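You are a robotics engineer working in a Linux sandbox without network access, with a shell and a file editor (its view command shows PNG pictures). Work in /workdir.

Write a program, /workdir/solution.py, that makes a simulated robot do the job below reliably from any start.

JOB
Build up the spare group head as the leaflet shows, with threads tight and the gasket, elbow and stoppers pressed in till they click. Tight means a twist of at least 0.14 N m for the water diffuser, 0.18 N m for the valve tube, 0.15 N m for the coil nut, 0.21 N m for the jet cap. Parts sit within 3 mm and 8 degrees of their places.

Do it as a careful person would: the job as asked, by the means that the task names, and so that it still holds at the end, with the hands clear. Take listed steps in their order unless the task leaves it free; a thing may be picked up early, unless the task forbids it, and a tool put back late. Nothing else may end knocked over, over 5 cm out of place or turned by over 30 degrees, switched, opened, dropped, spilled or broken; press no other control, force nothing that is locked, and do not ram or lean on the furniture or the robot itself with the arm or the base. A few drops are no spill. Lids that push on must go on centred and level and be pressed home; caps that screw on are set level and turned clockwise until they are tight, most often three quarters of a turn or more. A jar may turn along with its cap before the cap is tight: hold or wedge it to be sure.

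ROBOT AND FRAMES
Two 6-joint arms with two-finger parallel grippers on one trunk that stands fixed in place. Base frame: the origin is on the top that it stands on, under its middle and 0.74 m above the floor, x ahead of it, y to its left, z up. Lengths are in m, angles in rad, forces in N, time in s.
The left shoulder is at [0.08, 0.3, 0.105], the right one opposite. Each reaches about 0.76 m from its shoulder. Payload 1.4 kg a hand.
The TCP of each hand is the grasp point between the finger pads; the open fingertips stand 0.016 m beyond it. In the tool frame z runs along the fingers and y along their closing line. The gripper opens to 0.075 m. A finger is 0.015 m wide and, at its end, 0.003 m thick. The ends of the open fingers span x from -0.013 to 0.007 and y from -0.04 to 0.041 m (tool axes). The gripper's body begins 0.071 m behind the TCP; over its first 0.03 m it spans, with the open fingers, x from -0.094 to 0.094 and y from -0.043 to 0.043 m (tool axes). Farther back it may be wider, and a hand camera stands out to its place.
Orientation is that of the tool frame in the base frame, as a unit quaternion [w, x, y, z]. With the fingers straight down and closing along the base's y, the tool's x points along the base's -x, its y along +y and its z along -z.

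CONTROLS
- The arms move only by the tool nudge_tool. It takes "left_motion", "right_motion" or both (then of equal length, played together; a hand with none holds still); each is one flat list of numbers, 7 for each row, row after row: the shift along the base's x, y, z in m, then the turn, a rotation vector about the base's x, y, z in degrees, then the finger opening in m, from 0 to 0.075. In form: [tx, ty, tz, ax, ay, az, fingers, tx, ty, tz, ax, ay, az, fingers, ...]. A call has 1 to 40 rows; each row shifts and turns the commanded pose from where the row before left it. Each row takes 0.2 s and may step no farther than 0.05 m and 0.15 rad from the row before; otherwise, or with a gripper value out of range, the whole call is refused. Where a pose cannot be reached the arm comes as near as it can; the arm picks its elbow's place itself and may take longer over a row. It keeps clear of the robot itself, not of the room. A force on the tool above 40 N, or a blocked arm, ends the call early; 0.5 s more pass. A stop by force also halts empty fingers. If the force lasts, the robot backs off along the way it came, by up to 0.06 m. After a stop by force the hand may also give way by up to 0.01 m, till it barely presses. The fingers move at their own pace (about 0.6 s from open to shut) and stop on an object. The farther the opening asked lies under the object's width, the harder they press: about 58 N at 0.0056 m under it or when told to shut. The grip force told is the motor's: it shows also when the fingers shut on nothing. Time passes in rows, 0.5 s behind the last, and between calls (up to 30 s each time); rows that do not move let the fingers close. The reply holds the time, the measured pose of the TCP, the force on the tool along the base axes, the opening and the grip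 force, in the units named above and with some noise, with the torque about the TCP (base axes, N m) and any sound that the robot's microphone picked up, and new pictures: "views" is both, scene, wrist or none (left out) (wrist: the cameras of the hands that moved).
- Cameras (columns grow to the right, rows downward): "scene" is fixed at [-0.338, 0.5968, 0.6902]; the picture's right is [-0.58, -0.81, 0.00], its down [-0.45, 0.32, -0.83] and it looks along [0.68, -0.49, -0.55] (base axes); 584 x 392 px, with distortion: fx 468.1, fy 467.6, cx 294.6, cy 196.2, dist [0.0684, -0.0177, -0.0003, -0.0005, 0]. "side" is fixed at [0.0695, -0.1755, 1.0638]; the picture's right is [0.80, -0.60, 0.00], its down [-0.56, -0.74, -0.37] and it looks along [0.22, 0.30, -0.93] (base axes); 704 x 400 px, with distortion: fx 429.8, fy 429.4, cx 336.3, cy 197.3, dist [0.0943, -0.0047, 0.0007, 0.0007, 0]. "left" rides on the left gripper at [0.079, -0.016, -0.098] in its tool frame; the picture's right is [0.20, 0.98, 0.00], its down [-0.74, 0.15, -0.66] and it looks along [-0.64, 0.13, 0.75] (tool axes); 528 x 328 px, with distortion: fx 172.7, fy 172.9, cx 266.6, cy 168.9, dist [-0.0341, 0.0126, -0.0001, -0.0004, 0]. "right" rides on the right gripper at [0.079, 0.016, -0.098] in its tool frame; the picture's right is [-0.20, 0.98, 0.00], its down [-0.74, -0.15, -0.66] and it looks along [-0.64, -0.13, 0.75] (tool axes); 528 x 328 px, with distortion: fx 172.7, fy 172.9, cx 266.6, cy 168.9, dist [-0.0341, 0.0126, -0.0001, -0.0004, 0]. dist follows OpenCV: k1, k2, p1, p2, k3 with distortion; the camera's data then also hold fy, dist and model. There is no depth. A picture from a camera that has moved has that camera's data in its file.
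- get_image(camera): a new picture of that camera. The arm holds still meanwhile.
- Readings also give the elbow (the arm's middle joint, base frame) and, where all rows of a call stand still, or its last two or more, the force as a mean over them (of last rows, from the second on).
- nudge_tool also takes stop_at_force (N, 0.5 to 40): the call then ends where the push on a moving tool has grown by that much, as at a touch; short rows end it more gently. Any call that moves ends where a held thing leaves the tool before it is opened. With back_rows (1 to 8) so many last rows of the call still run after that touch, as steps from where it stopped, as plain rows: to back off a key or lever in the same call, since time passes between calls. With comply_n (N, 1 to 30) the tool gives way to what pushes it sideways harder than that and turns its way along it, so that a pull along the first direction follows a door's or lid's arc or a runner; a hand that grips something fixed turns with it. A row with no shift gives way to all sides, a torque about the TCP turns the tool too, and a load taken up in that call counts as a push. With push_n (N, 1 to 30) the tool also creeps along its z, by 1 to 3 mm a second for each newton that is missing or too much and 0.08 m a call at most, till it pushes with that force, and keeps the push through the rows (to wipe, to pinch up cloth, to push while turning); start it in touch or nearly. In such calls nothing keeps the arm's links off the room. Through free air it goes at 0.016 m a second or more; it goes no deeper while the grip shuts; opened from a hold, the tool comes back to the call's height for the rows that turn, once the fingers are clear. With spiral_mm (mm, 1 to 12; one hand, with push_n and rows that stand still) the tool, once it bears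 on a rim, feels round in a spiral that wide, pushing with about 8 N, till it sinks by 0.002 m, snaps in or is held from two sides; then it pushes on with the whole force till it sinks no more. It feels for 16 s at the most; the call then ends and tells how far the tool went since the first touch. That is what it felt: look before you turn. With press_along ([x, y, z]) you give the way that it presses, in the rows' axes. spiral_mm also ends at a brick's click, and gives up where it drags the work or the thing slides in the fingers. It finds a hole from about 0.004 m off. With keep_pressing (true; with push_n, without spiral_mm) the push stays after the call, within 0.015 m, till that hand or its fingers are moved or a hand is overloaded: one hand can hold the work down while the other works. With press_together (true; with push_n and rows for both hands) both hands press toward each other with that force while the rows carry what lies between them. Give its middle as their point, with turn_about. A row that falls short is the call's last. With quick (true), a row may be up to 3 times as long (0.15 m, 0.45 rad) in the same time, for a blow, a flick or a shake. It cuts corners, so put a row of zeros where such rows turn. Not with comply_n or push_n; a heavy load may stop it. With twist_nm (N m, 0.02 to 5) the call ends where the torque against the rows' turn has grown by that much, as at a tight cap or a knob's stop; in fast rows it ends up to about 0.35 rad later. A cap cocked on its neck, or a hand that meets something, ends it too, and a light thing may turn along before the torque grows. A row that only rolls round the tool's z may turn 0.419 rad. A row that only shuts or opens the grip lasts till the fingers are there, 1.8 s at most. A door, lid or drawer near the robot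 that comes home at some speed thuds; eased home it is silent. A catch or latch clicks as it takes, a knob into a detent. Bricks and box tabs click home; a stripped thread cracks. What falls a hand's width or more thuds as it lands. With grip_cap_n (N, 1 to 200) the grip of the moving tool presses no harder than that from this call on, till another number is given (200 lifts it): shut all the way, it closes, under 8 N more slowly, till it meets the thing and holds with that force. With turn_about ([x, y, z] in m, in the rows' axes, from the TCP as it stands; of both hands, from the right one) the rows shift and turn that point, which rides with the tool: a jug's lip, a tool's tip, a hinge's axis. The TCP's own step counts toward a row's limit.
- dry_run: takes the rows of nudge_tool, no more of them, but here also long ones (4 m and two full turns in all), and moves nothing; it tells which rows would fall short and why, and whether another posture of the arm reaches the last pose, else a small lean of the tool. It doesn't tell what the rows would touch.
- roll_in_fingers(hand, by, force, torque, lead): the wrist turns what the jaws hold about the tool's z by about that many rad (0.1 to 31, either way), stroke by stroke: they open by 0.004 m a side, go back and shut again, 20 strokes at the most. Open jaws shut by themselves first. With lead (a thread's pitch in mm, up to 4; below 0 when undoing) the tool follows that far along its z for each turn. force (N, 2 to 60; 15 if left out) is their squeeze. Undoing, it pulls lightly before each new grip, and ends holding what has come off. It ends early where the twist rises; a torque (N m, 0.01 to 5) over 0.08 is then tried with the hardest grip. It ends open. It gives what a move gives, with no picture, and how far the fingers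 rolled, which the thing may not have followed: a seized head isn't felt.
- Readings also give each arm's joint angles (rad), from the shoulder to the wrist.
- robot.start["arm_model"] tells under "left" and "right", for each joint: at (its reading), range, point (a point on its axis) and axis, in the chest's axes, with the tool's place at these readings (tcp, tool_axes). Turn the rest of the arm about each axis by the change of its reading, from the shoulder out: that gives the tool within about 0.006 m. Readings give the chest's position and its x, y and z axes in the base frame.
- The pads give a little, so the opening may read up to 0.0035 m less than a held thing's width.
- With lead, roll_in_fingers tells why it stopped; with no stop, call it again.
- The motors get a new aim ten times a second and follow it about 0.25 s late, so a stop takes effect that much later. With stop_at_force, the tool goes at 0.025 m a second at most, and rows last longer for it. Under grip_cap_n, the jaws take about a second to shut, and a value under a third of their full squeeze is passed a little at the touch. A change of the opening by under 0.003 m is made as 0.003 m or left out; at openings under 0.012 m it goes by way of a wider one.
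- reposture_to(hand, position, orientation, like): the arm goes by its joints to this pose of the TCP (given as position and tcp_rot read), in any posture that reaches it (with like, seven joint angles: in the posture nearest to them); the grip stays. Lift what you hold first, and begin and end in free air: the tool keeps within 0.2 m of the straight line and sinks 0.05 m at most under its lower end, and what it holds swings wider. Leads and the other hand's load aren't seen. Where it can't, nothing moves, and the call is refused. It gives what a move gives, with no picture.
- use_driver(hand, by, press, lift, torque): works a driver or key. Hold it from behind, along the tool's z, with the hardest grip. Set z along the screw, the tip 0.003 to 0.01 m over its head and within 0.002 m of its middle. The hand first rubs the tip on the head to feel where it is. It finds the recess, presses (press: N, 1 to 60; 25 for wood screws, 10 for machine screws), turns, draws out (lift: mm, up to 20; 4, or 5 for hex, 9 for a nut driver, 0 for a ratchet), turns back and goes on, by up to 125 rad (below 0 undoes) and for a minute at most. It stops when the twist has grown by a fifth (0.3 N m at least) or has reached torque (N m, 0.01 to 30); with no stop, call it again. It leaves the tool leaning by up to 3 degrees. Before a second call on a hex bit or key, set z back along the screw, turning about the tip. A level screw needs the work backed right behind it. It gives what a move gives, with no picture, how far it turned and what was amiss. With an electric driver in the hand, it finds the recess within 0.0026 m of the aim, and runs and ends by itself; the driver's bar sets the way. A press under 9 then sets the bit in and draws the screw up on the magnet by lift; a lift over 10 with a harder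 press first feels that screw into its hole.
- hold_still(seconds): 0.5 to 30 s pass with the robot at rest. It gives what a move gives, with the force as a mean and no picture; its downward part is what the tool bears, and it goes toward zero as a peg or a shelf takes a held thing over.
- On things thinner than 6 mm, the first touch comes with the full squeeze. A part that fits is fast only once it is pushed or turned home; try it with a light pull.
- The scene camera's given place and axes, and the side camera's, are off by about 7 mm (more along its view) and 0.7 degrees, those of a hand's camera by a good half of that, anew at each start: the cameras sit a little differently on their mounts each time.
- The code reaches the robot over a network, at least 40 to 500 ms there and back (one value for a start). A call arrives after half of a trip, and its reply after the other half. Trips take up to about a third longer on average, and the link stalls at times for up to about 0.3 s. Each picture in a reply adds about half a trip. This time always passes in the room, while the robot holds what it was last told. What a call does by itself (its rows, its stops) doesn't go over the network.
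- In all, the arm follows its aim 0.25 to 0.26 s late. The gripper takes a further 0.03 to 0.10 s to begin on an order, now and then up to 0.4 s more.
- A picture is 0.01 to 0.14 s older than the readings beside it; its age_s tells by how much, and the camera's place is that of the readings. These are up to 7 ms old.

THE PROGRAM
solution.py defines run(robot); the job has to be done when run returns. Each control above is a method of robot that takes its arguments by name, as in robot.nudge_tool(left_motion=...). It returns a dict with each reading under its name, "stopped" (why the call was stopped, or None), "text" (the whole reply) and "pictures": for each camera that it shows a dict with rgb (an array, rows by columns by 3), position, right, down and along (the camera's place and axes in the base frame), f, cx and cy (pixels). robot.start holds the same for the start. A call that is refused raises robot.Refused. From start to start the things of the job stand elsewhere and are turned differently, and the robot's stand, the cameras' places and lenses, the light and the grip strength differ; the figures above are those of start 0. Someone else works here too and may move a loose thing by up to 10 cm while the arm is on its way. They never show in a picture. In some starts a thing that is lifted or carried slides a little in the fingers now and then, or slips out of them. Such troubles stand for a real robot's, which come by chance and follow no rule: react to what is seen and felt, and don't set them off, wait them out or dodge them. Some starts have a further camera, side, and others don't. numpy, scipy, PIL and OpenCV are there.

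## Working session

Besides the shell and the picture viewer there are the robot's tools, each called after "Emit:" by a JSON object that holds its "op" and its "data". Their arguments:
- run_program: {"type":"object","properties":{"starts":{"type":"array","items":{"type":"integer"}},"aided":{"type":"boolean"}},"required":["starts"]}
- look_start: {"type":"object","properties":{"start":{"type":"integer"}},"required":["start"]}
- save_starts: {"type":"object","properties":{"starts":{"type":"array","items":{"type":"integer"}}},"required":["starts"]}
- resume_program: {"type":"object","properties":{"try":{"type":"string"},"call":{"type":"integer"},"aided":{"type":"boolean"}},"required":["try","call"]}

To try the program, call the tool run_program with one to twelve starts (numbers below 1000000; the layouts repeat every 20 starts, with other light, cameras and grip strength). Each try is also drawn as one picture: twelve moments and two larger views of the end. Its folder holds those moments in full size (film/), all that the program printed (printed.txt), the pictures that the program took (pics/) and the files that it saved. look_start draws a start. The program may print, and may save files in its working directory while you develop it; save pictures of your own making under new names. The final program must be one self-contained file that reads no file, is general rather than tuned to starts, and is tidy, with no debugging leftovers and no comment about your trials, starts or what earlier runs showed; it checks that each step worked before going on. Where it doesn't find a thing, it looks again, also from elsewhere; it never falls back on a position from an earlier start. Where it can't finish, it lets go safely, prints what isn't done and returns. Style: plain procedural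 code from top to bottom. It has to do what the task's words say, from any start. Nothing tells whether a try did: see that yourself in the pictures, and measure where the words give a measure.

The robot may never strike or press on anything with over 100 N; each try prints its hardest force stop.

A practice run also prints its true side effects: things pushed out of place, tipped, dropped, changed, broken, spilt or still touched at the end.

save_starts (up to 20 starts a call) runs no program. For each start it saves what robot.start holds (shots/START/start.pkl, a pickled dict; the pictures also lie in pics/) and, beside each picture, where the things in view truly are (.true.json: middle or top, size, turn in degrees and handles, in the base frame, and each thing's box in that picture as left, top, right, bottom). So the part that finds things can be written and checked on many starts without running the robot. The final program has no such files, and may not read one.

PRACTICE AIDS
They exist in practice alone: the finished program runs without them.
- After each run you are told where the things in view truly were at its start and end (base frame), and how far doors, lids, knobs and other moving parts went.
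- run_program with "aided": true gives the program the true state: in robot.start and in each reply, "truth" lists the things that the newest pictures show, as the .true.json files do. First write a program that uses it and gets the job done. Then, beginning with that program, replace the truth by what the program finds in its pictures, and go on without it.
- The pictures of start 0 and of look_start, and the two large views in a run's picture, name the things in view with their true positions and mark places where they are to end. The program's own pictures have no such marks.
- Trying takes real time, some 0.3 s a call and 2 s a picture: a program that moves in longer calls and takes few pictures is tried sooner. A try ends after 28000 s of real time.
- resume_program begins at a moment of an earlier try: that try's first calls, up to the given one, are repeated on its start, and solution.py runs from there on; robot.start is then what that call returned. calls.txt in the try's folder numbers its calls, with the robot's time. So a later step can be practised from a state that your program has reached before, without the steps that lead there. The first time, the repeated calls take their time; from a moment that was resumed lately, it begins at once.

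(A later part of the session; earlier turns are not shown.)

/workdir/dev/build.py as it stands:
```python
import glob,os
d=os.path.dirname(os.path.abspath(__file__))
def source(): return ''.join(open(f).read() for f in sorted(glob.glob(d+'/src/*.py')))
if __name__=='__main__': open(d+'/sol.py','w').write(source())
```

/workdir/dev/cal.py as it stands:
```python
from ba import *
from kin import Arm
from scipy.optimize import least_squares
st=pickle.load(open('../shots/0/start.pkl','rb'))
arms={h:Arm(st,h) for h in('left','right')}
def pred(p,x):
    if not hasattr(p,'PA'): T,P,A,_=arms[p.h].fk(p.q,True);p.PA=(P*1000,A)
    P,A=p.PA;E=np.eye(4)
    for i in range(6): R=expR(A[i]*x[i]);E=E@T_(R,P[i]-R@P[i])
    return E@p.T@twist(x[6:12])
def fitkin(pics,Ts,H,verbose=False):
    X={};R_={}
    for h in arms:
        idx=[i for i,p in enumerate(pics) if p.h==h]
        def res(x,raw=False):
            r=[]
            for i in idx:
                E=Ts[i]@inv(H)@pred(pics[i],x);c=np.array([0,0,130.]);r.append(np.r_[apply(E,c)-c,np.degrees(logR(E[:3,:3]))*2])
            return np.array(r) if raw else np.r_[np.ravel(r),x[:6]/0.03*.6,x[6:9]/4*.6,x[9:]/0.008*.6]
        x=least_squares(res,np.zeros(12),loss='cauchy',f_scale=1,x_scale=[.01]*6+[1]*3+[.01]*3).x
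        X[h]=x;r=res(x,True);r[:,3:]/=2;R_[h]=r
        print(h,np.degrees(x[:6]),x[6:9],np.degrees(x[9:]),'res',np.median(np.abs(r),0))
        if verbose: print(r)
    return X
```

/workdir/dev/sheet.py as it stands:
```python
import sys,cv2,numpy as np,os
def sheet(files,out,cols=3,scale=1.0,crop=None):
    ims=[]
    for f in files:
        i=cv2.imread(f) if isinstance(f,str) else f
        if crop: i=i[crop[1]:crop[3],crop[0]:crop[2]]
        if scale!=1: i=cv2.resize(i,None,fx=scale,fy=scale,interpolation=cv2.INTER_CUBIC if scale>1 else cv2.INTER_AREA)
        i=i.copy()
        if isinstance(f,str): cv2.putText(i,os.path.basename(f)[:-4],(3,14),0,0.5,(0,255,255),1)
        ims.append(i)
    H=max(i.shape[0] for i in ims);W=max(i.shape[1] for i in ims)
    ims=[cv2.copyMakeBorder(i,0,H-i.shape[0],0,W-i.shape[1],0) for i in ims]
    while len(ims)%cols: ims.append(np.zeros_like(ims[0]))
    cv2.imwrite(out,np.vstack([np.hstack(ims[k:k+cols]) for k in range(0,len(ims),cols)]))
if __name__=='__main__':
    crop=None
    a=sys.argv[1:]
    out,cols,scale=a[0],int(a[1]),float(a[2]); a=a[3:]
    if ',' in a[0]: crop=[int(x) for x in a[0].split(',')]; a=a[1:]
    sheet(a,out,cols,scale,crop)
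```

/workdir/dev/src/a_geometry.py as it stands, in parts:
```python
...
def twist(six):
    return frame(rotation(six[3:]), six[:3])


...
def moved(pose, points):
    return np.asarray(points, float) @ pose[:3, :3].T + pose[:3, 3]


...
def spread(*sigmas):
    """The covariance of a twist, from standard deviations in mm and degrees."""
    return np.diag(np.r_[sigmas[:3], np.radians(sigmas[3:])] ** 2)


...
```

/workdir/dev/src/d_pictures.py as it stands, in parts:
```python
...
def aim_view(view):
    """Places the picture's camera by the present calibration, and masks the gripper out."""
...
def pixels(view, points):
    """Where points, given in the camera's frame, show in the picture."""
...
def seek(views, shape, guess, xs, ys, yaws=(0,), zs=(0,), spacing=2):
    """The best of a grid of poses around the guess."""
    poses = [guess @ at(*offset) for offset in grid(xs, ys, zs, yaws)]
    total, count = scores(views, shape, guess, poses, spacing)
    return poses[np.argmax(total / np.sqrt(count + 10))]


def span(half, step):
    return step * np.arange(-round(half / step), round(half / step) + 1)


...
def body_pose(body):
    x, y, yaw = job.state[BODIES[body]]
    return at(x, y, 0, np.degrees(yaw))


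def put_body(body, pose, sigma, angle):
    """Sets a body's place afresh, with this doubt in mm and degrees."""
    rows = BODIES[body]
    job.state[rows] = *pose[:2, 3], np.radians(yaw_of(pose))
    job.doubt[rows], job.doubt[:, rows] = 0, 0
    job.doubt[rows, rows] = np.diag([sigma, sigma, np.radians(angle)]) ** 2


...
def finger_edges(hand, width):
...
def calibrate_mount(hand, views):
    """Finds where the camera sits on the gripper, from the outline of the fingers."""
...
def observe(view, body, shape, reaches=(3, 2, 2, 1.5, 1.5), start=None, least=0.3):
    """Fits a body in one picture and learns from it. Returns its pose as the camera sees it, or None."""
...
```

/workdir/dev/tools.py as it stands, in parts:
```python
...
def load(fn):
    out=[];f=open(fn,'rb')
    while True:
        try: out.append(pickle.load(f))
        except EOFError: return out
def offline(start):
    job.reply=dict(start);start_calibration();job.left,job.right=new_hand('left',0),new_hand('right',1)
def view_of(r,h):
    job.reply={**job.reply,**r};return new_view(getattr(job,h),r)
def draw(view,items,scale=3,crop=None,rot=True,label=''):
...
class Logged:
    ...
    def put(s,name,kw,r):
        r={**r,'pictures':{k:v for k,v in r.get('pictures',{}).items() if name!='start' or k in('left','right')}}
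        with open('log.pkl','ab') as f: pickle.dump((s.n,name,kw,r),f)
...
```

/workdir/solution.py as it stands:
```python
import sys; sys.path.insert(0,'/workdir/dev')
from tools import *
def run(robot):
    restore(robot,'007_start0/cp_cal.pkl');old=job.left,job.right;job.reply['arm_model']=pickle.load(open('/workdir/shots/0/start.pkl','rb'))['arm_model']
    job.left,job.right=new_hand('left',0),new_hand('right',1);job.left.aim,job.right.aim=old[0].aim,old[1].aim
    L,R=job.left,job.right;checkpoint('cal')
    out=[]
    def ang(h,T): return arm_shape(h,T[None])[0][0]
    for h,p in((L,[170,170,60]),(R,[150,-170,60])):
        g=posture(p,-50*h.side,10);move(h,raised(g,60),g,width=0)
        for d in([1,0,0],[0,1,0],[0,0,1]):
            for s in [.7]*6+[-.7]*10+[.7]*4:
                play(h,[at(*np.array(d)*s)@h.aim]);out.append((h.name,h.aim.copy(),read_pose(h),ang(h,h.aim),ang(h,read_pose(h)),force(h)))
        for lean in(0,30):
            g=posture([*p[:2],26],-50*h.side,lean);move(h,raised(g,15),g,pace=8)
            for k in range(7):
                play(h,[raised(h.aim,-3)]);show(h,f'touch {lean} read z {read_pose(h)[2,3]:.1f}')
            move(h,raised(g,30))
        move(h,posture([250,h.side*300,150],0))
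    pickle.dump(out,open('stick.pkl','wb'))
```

```bash
cd /workdir; ls runs; ls runs/007_start0 runs/005_start0 | head -60; cat dev/fing2.py; cat runs/007_start0/solution.py 2>/dev/null | head -60
```

```text
002_start0
003_start0
004_start0
005_start0
006_start0
007_start0
008_start0
009_start0
010_start0
runs/005_start0:
calls.txt
film
film.png
pics
printed.txt
solution.py

runs/007_start0:
calls.txt
cp_cal.pkl
cp_dragged.pkl
dbg.png
dbg2.png
film
film.png
log.pkl
notes.txt
pics
printed.txt
solution.py
from vis import *
from sheet import sheet
L=pickle.load(open('../runs/003_start0/log.pkl','rb'))
F=[(0,Pic(r,h)) for tag,h,c,r in L if tag=='fing']
F=[f for f in F if f[1].w>10]
for s in range(1,20):
    st=pickle.load(open(f'../shots/{s}/start.pkl','rb'));F+=[(s,Pic(st,h)) for h in('left','right')]
R0=ortho(np.array([[0.2028,-0.7386,-0.6429],[0.9792,0.153,0.1332],[0,-0.6565,0.7543]]))
Mir=np.diag([1.,-1,1])
M0={'left':T_(R0,[78.7,-16.15,-97.8]),'right':T_(Mir@R0@np.diag([-1,1,1]),[78.7,16.15,-97.8])}
V=np.array([[7.5,1.5,13],[7.5,6.5,-14],[7.5,23.5,-57],[2,0,13],[-2.5,0,7],[-45,3,-34],[7.5,0,13],[7.5,0,-50.]])
def model(V,w,h):
    P=[];D=[]
    for side,segs in((-1,[(0,1,8),(1,2,22)]+([(4,5,14)] if w>70 else [])),(1,[(0,1,8),(1,2,22),(4,5,22)])):
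        for a,b,n in segs:
            p,d=segment(V[a]+[0,w/2,0],V[b]+[0,w/2,0],n);s=[1,side*(1 if h=='left' else -1),1];P.append(p*s);D.append(d*s)
    return np.vstack(P),np.vstack(D)
keys=sorted({(s,p.h) for s,p in F});x={k:np.zeros(6) for k in keys};V0=V.copy()
sig=np.array([2.5,2.5,5,.005,.005,.005])
def fit1(k,x0,reaches):
    ps=[p for s,p in F if (s,p.h)==k];x=x0.copy()
    for reach in reaches:
        A=np.diag(1/sig**2);b=-A@x;sc=0
        for p in ps:
            P,D=model(V,p.w,p.h);T=inv(M0[p.h]@twist(x));uv,n,off,g,ok=search(p,apply(T,P),D@T[:3,:3].T,reach,img=p.gam)
            J=np.array([((p.px(apply(inv(M0[p.h]@twist(x+e)),P))-uv)*n).sum(1)/e.max() for e in np.diag([.01]*3+[1e-4]*3)]).T
            w=ok*np.minimum(g/30,1)/(1+(off/(reach*.25))**2)/.5**2;A+=J.T@(J*w[:,None]);b+=J.T@(w*off);sc+=w.sum()
        x+=np.linalg.solve(A,b)
    return x,sc
for s,p in F: p.gam=(255*(p.img/255)**.5).astype('f4')
import itertools
for k in keys:
    c=[fit1(k,np.array([a,b,c,0,0,0.]),[8,6,4,3,2,2]) for a,b,c in itertools.product((-4,4),(-4,4),(-7,7))]
    x[k]=max(c,key=lambda t:t[1])[0]
for reach in [3,3,2,2,2,2,1.5,1.5,1.5,1.5]:
    n=24+6*len(keys);A=np.zeros((n,n));b=np.zeros(n);A[:24,:24]=np.eye(24)/3**2;b[:24]=-(V-V0).ravel()/3**2;res=[]
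    for i,k in enumerate(keys):
        sl=slice(24+6*i,30+6*i);A[sl,sl]+=np.diag(1/sig**2);b[sl]-=x[k]/sig**2
    for s,p in F:
        k=(s,p.h);i=keys.index(k);P,D=model(V,p.w,p.h);T=inv(M0[p.h]@twist(x[k]));uv,nn,off,g,ok=search(p,apply(T,P),D@T[:3,:3].T,reach,img=p.gam)
        J=np.zeros((len(P),n));p.uv=uv
        J[:,24+6*i:30+6*i]=np.array([((p.px(apply(inv(M0[p.h]@twist(x[k]+e)),P))-uv)*nn).sum(1)/e.max() for e in np.diag([.01]*3+[1e-4]*3)]).T
        J[:,:24]=np.array([((p.px(apply(T,model(V+e.reshape(8,3),p.w,p.h)[0]))-uv)*nn).sum(1)/.01 for e in np.eye(24)*.01]).T
        w=ok*np.minimum(g/30,1)/(1+(off/(reach*.25))**2)/.5**2;A+=J.T@(J*w[:,None]);b+=J.T@(w*off);res+=list(off[ok])
    d=np.linalg.solve(A,b);V=V+d[:24].reshape(8,3)
    for i,k in enumerate(keys): x[k]+=d[24+6*i:30+6*i]
print(np.median(np.abs(res)));print(V[:6])
Xs=np.array([x[k] for k in keys]);Xs[:,3:]*=57.3;print(Xs[:8]);print(Xs.mean(0),Xs.std(0))
ims=[]
for s,p in F[:1]+F[4:6]+F[10:19]:
    p.rgb=p.gam.astype('u1');ims.append(draw(p,[p.uv],[(255,0,255)],1.6,(110,120,420,300)))
sheet(ims,'/tmp/a.png',4)
pickle.dump((V,x),open('fing.pkl','wb'))
import sys; sys.path.insert(0,'/workdir/dev')
from tools import *
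def run(robot):
    job.robot=Logged(robot);offline(robot.start);L,R=job.left,job.right
    views={}
    for h in(L,R):
        s=h.side
        views[h.name]=[look(h,posture([250,s*300,150],0)),look(h,posture([240,s*460,150],0),width=30),look(h,posture([240,s*140,150],0),width=75),
           look(h,posture([230,s*150,140],-s*60),width=30),look(h,posture([180,s*60,130],s*20),width=75),look(h,posture([300,s*120,110],-s*110,0)),look(h,posture([230,s*100,100],-s*40,25))]
        move(h,posture([200,s*200,150],0),posture([250,s*300,150],0))
        calibrate_mount(h,views[h.name])
    put_body('head',at(276,53,0,-164),1,.5);put_body('left tray',at(300,375),2,.5);put_body('right tray',at(301,-195),2,.5)
    ims=[]
    for h in(L,R):
        for v in views[h.name][2:]:
            aim_view(v);g=seek([v],HEAD,body_pose('head'),span(12,1.5),span(12,1.5),span(3,1.5),spacing=5)
            f=observe(v,'head',HEAD,(5,4,3,3,2,2,1.5,1.5),g,.15);note(h.name,f is not None,job.state[h.errors]*np.r_[[57.3]*6,1,1,1,1])
            ims.append(draw(v,[(HEAD,body_pose('head') if f is None else f)],1))
        for v in views[h.name][:3]:
            f=observe(v,h.name+' tray',TRAY,(5,4,3,2,2,1.5),None,.15);note(h.name,f is not None,job.state[h.errors]*np.r_[[57.3]*6,1,1,1,1])
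        ims.append(draw(v,[(TRAY,body_pose(h.name+' tray'))],1))
    sheet(ims,'dbg.png',4);checkpoint('cal')
    # drag
    h=L;G=at(36,0,33)
    def grip_pose(H,flip): return posture(moved(H,[36,0,33]),yaw_of(H)+flip)
    H=body_pose('head');g=grip_pose(H,0)
    note(reach_margin(h,g))
    move(h,posture([230,150,130],-90),raised(g,60),width=62);settle(h,raised(g,60),1);move(h,g,pace=10);settle(h,g,1);show(h,'at bar')
    play(h,[],0,rest=4);show(h,'grip')
    for T in (at(250,90,0,-140),at(220,90,0,-90),at(140,90,0,-90),at(140,20,0,-90)):
        g=grip_pose(T,0);move(h,g,pace=10);show(h,'drag');correct(h,g);show(h,'corr')
    now=where(h);note((now[:3,3]),yaw_of(now));play(h,steps(h,h.aim,read_pose(h),10));show(h,'relax');play(h,[],62,rest=3)
    put_body('head',at(*now[:2,3],0,yaw_of(now))@at(-36),4,3)
    v=look(h,raised(now,80),posture([130,140,130],-80),width=75);aim_view(v)
    g=seek([v],HEAD,body_pose('head'),span(12,1.5),span(12,1.5),span(9,1.5),spacing=5);f=observe(v,'head',HEAD,(4,3,3,2,2,1.5,1.5),g,.15)
    note(job.state[32:35],truth('spare group head'));save(draw(v,[(HEAD,body_pose('head'))],2),'dbg2')
    checkpoint('dragged')
```

```bash
cd /workdir; cat dev/t4.py dev/t5.py | head -120; cat shots/0/pics/*left*.true.json | head -c 1500; cat dev/sheet.py
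```

```text
from ba import *
from kin import Arm
from scipy.optimize import least_squares
L=pickle.load(open('../runs/003_start0/log.pkl','rb'));st=pickle.load(open('../shots/0/start.pkl','rb'))
H=T_(rz(-164),[276,53,0])
pics=[Pic(r,h) for tag,h,c,r in L if tag=='head']
par,Ts=pickle.load(open('/tmp/ba1.pkl','rb'))
arms={h:Arm(st,h) for h in('left','right')}
def pred(p,x):
    T,P,A,_=arms[p.h].fk(p.q,True);P=P*1000;E=np.eye(4)
    for i in range(6): R=expR(A[i]*x[i]);E=E@T_(R,P[i]-R@P[i])
    return E@p.T@twist(x[6:12])
def fitkin(Ts):
    out=list(Ts)
    for h in arms:
        idx=[i for i,p in enumerate(pics) if p.h==h]
        def res(x,raw=False):
            r=[]
            for i in idx:
                E=Ts[i]@inv(H)@pred(pics[i],x);c=np.array([0,0,130.]);r.append(np.r_[apply(E,c)-c,np.degrees(logR(E[:3,:3]))*2])
            return np.array(r) if raw else np.r_[np.ravel(r),x[:6]/0.05*.3,x[6:9]/4*.3,x[9:]/0.008*.3]
        x=least_squares(res,np.zeros(12),loss='cauchy',f_scale=0.7,x_scale=[.01]*6+[1]*3+[.01]*3).x
        print(h,np.degrees(x[:6]),x[6:9],np.degrees(x[9:]));r=res(x,True);r[:,3:]/=2;R_[h]=r
        for i in idx: out[i]=inv(pred(pics[i],x))@H
    return out
R_={}
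def full(p): 
    return [box(-125,125,-58,58,0,p['pz'],edges='tbs'),disc(p['bx'],0,p['fz'],p['bz'],p['br'],p['bh'],'th'),disc(p['bx'],0,10,p['fz'],p['br'],edges=''),box(-30,p['k0'],-20,20,10,p['az'],edges=''),box(p['k0'],p['k1'],-p['ky'],p['ky'],10,p['kz'],edges='t'),
      disc(p['hx'],p['hy'],p['kz']-.01,p['kz'],p['hr'],edges='t'),disc(p['hx'],-p['hy'],p['kz']-.01,p['kz'],p['hr'],edges='t'),
      disc(p['bx'],0,p['fz'],p['dz'],p['dr'],edges='t'),
      disc(p['vx'],0,p['az'],p['vz'],p['vr'],edges='t'),disc(p['jx'],0,p['az'],p['jz'],p['jr'],edges='t'),
      disc(p['vx'],0,p['vz'],p['vz2'],p['vr2'],edges=''),disc(p['jx'],0,p['jz'],p['jz2'],p['jr2'],edges='')]
par.update(fz=36,az=36,dz=40,dr=25,vx=8,jx=63,vz=44,jz=44,vr=14,jr=15.5,vz2=54,jz2=52,vr2=9,jr2=11)
free=[k for k in par if k not in('fz','az','vz2','jz2','vr2','jr2')]
for it in range(3):
    Ts=fitkin(Ts)
    par,Ts,out=ba(pics,Ts,full,par,free,[4,3,3,3,2,2,2,1.5,1.5],psig=(2,2,2,.015,.015,.015))
    print({k:round(float(v),2) for k,v in par.items()})
fitkin(Ts)
for h in R_: print(R_[h])
pickle.dump((par,Ts),open('/tmp/ba2.pkl','wb'))
ims=[]
for i in(0,1,2,6,7,10,11,18):
    p=pics[i];u=p.px(apply(Ts[i],[35,0,45]));ims.append(draw(p,out[i][:1],[(255,0,255)],5,(u[0]-85,u[1]-45,u[0]+85,u[1]+45)))
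sheet(ims,'/tmp/a.png',2)
from cal import *
L=pickle.load(open('../runs/003_start0/log.pkl','rb'));L2=load('../runs/006_start0/log.pkl')
H=T_(rz(-164),[276,53,0])
pics=[Pic(r,h) for tag,h,c,r in L if tag=='head']
par,Ts=pickle.load(open('/tmp/ba2.pkl','rb'))
X=fitkin(pics,Ts,H)
pics+=[Pic(r,h) for tag,h,c,r in L2 if tag=='hside']+[Pic(r,h) for tag,h,c,r in L2 if tag=='grip'][:1]+[Pic(r,h) for tag,h,c,r in L if tag=='fing'][:1]
def full(p): 
    return [box(-125,125,-58,58,0,p['pz'],edges='tbs'),disc(p['bx'],0,p['fz'],p['bz'],p['br'],p['bh'],'ths'),disc(p['bx'],0,10,p['fz'],p['br']-2,edges=''),box(-30,p['k0'],-20,20,10,p['az'],edges=''),box(p['k0'],p['k1'],-p['ky'],p['ky'],10,p['kz'],edges='t'),
      disc(p['hx'],p['hy'],p['kz']-.01,p['kz'],p['hr'],edges='t'),disc(p['hx'],-p['hy'],p['kz']-.01,p['kz'],p['hr'],edges='t'),
      disc(p['bx'],0,p['fz'],p['dz'],p['dr'],edges='t'),
      disc(p['vx'],0,p['az'],p['vz'],p['vr'],edges='tbs'),disc(p['jx'],0,p['az'],p['jz'],p['jr'],edges='tbs'),
      disc(p['vx'],0,p['vz'],p['vz2'],p['vr2'],p['vh'],edges='tsh'),disc(p['jx'],0,p['jz'],p['jz2'],p['jr2'],p['jh'],edges='tsh'),disc(p['bx'],0,p['dz'],p['sz'],p['sr'],edges='ts')]
par.update(fz=40,az=38,vz=46,jz=46,vz2=54,jz2=53,vr2=9.5,jr2=11.5,vh=6.5,jh=9,sz=56,sr=4)
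free=[k for k in par if k not in('fz',)]
for it in range(3):
    Ts=[inv(pred(p,X[p.h]))@H for p in pics]
    if it==0: par,Ts,out=ba(pics,Ts,full,par,[],[8,8,6,6,5,5,4,4],psig=(4,4,4,.02,.02,.02))
    par,Ts,out=ba(pics,Ts,full,par,free,[4,3,3,2,2,2,1.5,1.5],psig=(2,2,2,.015,.015,.015))
    print({k:round(float(v),2) for k,v in par.items()})
    X=fitkin(pics,Ts,H)
pickle.dump((par,X),open('/tmp/ba3.pkl','wb'))
ims=[]
for i,c in((-6,35),(-5,35),(-4,-45),(-3,50),(-2,35),(-2,-45)):
    p=pics[i];u=p.px(apply(Ts[i],[c,0,45]));ims.append(cv2.rotate(draw(p,out[i][:1],[(255,0,255)],4.5,(u[0]-100,u[1]-45,u[0]+100,u[1]+45)),cv2.ROTATE_180))
sheet(ims,'/tmp/a.png',2)
{"time_s": 0.0, "things": [{"name": "spare group head", "centre": [0.276, 0.053, 0.028], "size": [0.25, 0.116, 0.056], "yaw": -164.0, "tilt": 0, "foot_top_z": [0.0, 0.056], "box": [-23, -11, 140, 85]}, {"name": "shower cup", "centre": [0.253, 0.437, 0.016], "size": [0.06, 0.06, 0.02], "yaw": -90.0, "tilt": 0, "foot_top_z": [0.006, 0.026], "box": [416, -4, 485, 16]}, {"name": "valve seal", "centre": [0.243, 0.36, 0.02], "size": [0.028, 0.028, 0.003], "yaw": -90.0, "tilt": 0, "foot_top_z": [0.018, 0.021]}, {"name": "valve plunger", "centre": [0.298, 0.504, 0.014], "size": [0.011, 0.011, 0.028], "yaw": 43.0, "tilt": 0, "foot_top_z": [0.0, 0.028], "box": [465, 39, 504, 57]}, {"name": "solenoid coil", "centre": [0.354, 0.325, 0.024], "size": [0.034, 0.046, 0.036], "yaw": -90.0, "tilt": 0, "foot_top_z": [0.006, 0.042], "box": [280, 52, 324, 107]}, {"name": "coil washer", "centre": [0.246, -0.117, 0.019], "size": [0.024, 0.024, 0.002], "yaw": -90.0, "tilt": 0, "foot_top_z": [0.018, 0.02]}, {"name": "flow jet", "centre": [0.286, -0.18, 0.017], "size": [0.012, 0.012, 0.022], "yaw": 25.0, "tilt": 0, "foot_top_z": [0.006, 0.028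]}, {"name": "jet strainer", "centre": [0.315, -0.344, 0.011], "size": [0.016, 0.016, 0.022], "yaw": 28.0, "tilt": 0, "foot_top_z": [0.0, 0.022]}, {"name": "copper ring", "centre": [0.356, -0.18, 0.019], "size": [0.03, 0.03, 0.002], "yaw": -90.0, "tilt": 0, "foot_top_z": [0.018, 0.02]}, {"name": "water diffuser", "centre": [0.246, 0.303, 0.012], "size": [0.03, 0.0import sys,cv2,numpy as np,os
def sheet(files,out,cols=3,scale=1.0,crop=None):
    ims=[]
    for f in files:
        i=cv2.imread(f) if isinstance(f,str) else f
        if crop: i=i[crop[1]:crop[3],crop[0]:crop[2]]
        if scale!=1: i=cv2.resize(i,None,fx=scale,fy=scale,interpolation=cv2.INTER_CUBIC if scale>1 else cv2.INTER_AREA)
        i=i.copy()
        if isinstance(f,str): cv2.putText(i,os.path.basename(f)[:-4],(3,14),0,0.5,(0,255,255),1)
        ims.append(i)
    H=max(i.shape[0] for i in ims);W=max(i.shape[1] for i in ims)
    ims=[cv2.copyMakeBorder(i,0,H-i.shape[0],0,W-i.shape[1],0) for i in ims]
    while len(ims)%cols: ims.append(np.zeros_like(ims[0]))
    cv2.imwrite(out,np.vstack([np.hstack(ims[k:k+cols]) for k in range(0,len(ims),cols)]))
if __name__=='__main__':
    crop=None
    a=sys.argv[1:]
    out,cols,scale=a[0],int(a[1]),float(a[2]); a=a[3:]
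    if ',' in a[0]: crop=[int(x) for x in a[0].split(',')]; a=a[1:]
    sheet(a,out,cols,scale,crop)
```

```bash
cd /workdir/dev; cat > t6.py <<'E'
from tools import *
st=pickle.load(open('../shots/0/start.pkl','rb'))
L=pickle.load(open('../runs/003_start0/log.pkl','rb'));L2=load('../runs/006_start0/log.pkl');L3=load('../runs/007_start0/log.pkl')
for slack in (0,4):
    offline(st)
    V=[view_of(r,h) for tag,h,c,r in L if tag=='head']+[view_of(r,h) for tag,h,c,r in L2 if tag=='hside']
    V7=[view_of(r,h) for n,name,kw,r in L3[1:17] for h in r['pictures']]
    for h in(job.left,job.right):
        calibrate_mount(h,[v for v in V7 if v.hand is h]);m0=job.state[h.mount].copy();h.m0=h.camera@twist(m0)
        job.doubt[h.mount,h.mount]+=spread(slack,slack,slack,0,0,0)
    put_body('head',at(276,53,0,-164),1,.5)
    for h in(job.left,job.right):
        n=0
        for v in [v for v in V7 if v.hand is h][2:]+[v for v in V if v.hand is h]:
            aim_view(v);g=seek([v],HEAD,body_pose('head'),span(9,1.5),span(9,1.5),span(3,1.5),spacing=5)
            n+=observe(v,'head',HEAD,(5,4,3,3,2,2,1.5,1.5),g,.15) is not None
        M=h.camera@twist(job.state[h.mount])
        print(h.name,n,job.state[h.errors]*np.r_[[57.3]*6,1,1,1,1],'mount',M[:3,3],'shift',M[:3,3]-h.m0[:3,3],np.sqrt(np.diag(job.doubt))[h.errors][6:],np.sqrt(np.diag(job.doubt))[h.mount][:3])
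E
python3 t6.py
```

```text
left 23 [ 0.6   0.73 -0.47 -0.54  0.58 -2.35 -1.85  0.73 -1.88 -4.34] mount [  85.36  -19.47 -100.16] shift [ 1.15 -0.06 -0.25] [1.15 1.09 1.42 0.66] [0.42 0.28 0.34]
right 16 [-0.64  0.28  0.82 -1.25 -0.33  1.97 -1.63 -1.78  0.75 -5.73] mount [  75.09   16.99 -101.24] shift [ 0.37 -0.07 -0.79] [1.21 0.88 1.89 1.3 ] [0.39 0.28 0.34]
left 23 [ 0.63  0.74 -0.23 -0.76  0.56 -2.24 -1.57  0.66 -0.47 -1.72] mount [  85.67  -19.33 -102.3 ] shift [ 1.46  0.08 -2.39] [1.15 1.09 1.44 2.41] [0.48 1.61 1.83]
right 16 [-0.67  0.55  0.91 -1.47 -0.48  1.81 -1.58 -2.15  1.76 -2.55] mount [  75.75   17.22 -105.27] shift [ 1.03  0.15 -4.82] [1.22 0.88 1.93 2.45] [0.46 1.68 1.94]
```

```bash
cd /workdir/dev; cat > t7.py <<'E'
from tools import *
st=pickle.load(open('../shots/0/start.pkl','rb'))
L3=load('../runs/007_start0/log.pkl');offline(st)
V7=[view_of(r,h) for n,name,kw,r in L3[1:17] for h in r['pictures']]
h=job.left;V=[v for v in V7 if v.hand is h];calibrate_mount(h,V);ims=[]
for v in (V[1],V[3],V[4],V[6]):
    aim_view(v);P=[[x,s*v.width/2,z] for s in(1,-1) for x,z in((7.5,16),(-7.5,16),(7.5,20.6),(-7.5,20.6),(0,0))]
    uv=pixels(v,moved(inv(v.mount),P));e=pixels(v,moved(inv(v.mount),finger_edges(h,v.width)[:,:3]))
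    ims.append(draw(v,[e,uv],5,(190,135,350,215),rot=False))
sheet(ims,'/tmp/a.png',2)
E
python3 t7.py
```

```text
(no output)
```

View /tmp/a.png

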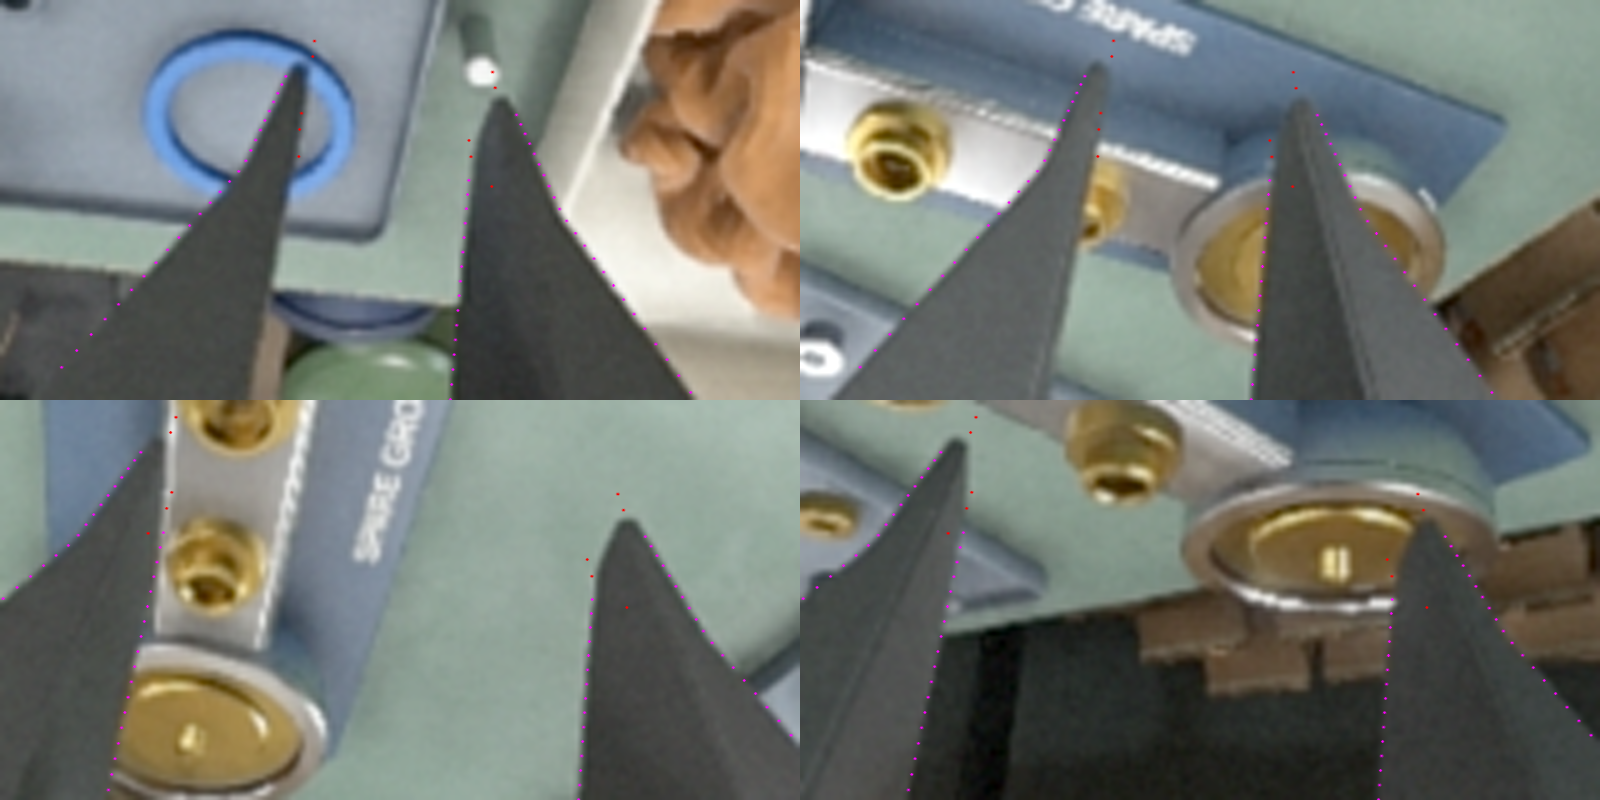

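```bash
cd /workdir/dev; cat > t8.py <<'E'
from tools import *
st=pickle.load(open('../shots/0/start.pkl','rb'))
L3=load('../runs/007_start0/log.pkl');offline(st)
ims=[cv2.rotate(cv2.resize(r['pictures'][h]['rgb'][...,::-1],None,fx=1.5,fy=1.5,interpolation=cv2.INTER_CUBIC),cv2.ROTATE_180) for n,name,kw,r in L3[1:17] for h in r['pictures']]
sheet([ims[0],ims[1],ims[7],ims[8]],'/tmp/a.png',2)
import json
for s in range(20):
    T={}
    for f in glob.glob(f'../shots/{s}/pics/*.true.json'):
        for t in json.load(open(f))['things']: T[(t['name'],tuple(t['centre']))]=t
    g=lambda n:[(int(t['centre'][0]*1000),int(t['centre'][1]*1000),int(t['foot_top_z'][0]*1000)) for t in T.values() if t['name']==n]
    H=[t for t in T.values() if 'head' in t['name']][0]
    print(s,g('spare group head')[0][:2],H['yaw'],'dif',g('water diffuser'),'plu',g('valve plunger'),'jet',g('flow jet'),'str',g('jet strainer'),'cap',g('jet cap'),'sto',g('red stopper'))
E
python3 t8.py | tr -d '[]' | sed 's/, /,/g'
```

```text
0 (276,53) -164.0 dif (246,303,6) plu (298,504,0) jet (286,-180,6) str (315,-344,0) cap (365,-236,6) sto (272,-241,6)
1 (255,-44) -27.0 dif (246,203,6) plu (314,407,0) jet (336,-378,6) str (262,-445,0) cap (307,-320,6) sto (233,-315,6)
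2 (297,43) 75.0 dif (245,241,6) plu (351,321,6) jet (285,-271,6) str (301,-230,6) cap (245,-339,6) sto (238,-254,6)
3 (241,18) 163.0 dif (246,253,6) plu (313,454,0) jet (343,-391,0) str (313,-296,6) cap (269,-265,6) sto (249,-335,6)
4 (275,87) 16.0 dif (246,353,6) plu (284,383,6) jet (306,-270,0) str (234,-245,6) cap (353,-203,6) sto (312,-224,6)
5 (222,-11) 14.0 dif (196,203,6) plu (251,257,6) jet (291,-390,6) str (206,-446,0) cap (240,-336,6) sto (304,-336,6)
6 (239,19) 15.0 dif (196,203,6) plu (262,268,6) jet (196,-417,0) str (230,-446,0) cap (258,-296,6) sto (308,-436,0)
7 (261,23) -113.0 dif (246,253,6) plu (340,312,6) jet (293,-271,6) str (328,-342,6) cap (353,-303,6) sto (259,-241,6)
8 (328,155) -67.0 dif (246,353,6) plu (278,547,0) jet (257,-182,6) str (292,-169,6) cap (353,-203,6) sto (274,-271,0)
9 (277,125) 24.0 dif (246,353,6) plu (322,558,0) jet (232,-190,6) str (264,-184,6) cap (282,-125,6) sto (235,-224,6)
10 (257,20) 40.0 dif (248,249,6) plu (284,330,6) jet (323,-382,0) str (294,-304,6) cap (234,-321,6) sto (285,-398,0)
11 (218,142) -6.0 dif (246,303,6) plu (357,369,6) jet (285,-232,6) str (237,-343,0) cap (318,-341,0) sto (266,-179,6)
12 (282,146) -51.0 dif (245,346,6) plu (301,399,6) jet (294,-285,0) str (244,-151,6) cap (365,-206,6) sto (353,-296,0)
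13 (237,14) -174.0 dif (245,244,6) plu (276,332,6) jet (242,-322,6) str (358,-305,6) cap (366,-396,0) sto (287,-345,6)
14 (247,61) -173.0 dif (246,253,6) plu (282,325,6) jet (299,-278,6) str (353,-273,6) cap (299,-391,0) sto (368,-347,6)
15 (233,50) 47.0 dif (246,253,6) plu (301,307,6) jet (307,-244,6) str (312,-314,6) cap (353,-303,6) sto (347,-390,0)
16 (243,49) 141.0 dif (246,253,6) plu (300,284,6) jet (362,-385,-3) str (266,-311,6) cap (322,-394,0) sto (263,-390,0)
17 (225,-5) 0.0 dif (246,153,6) plu (352,217,6) jet (321,-410,6) str (278,-359,6) cap (352,-483,0) sto (281,-490,0)
18 (257,17) -152.0 dif (246,253,6) plu (301,307,6) jet (257,-343,6) str (348,-390,0) cap (261,-393,0) sto (244,-246,6)
19 (223,86) 149.0 dif (250,291,6) plu (261,501,0) jet (232,-277,3) str (287,-218,6) cap (282,-345,0) sto (327,-294,6)
```

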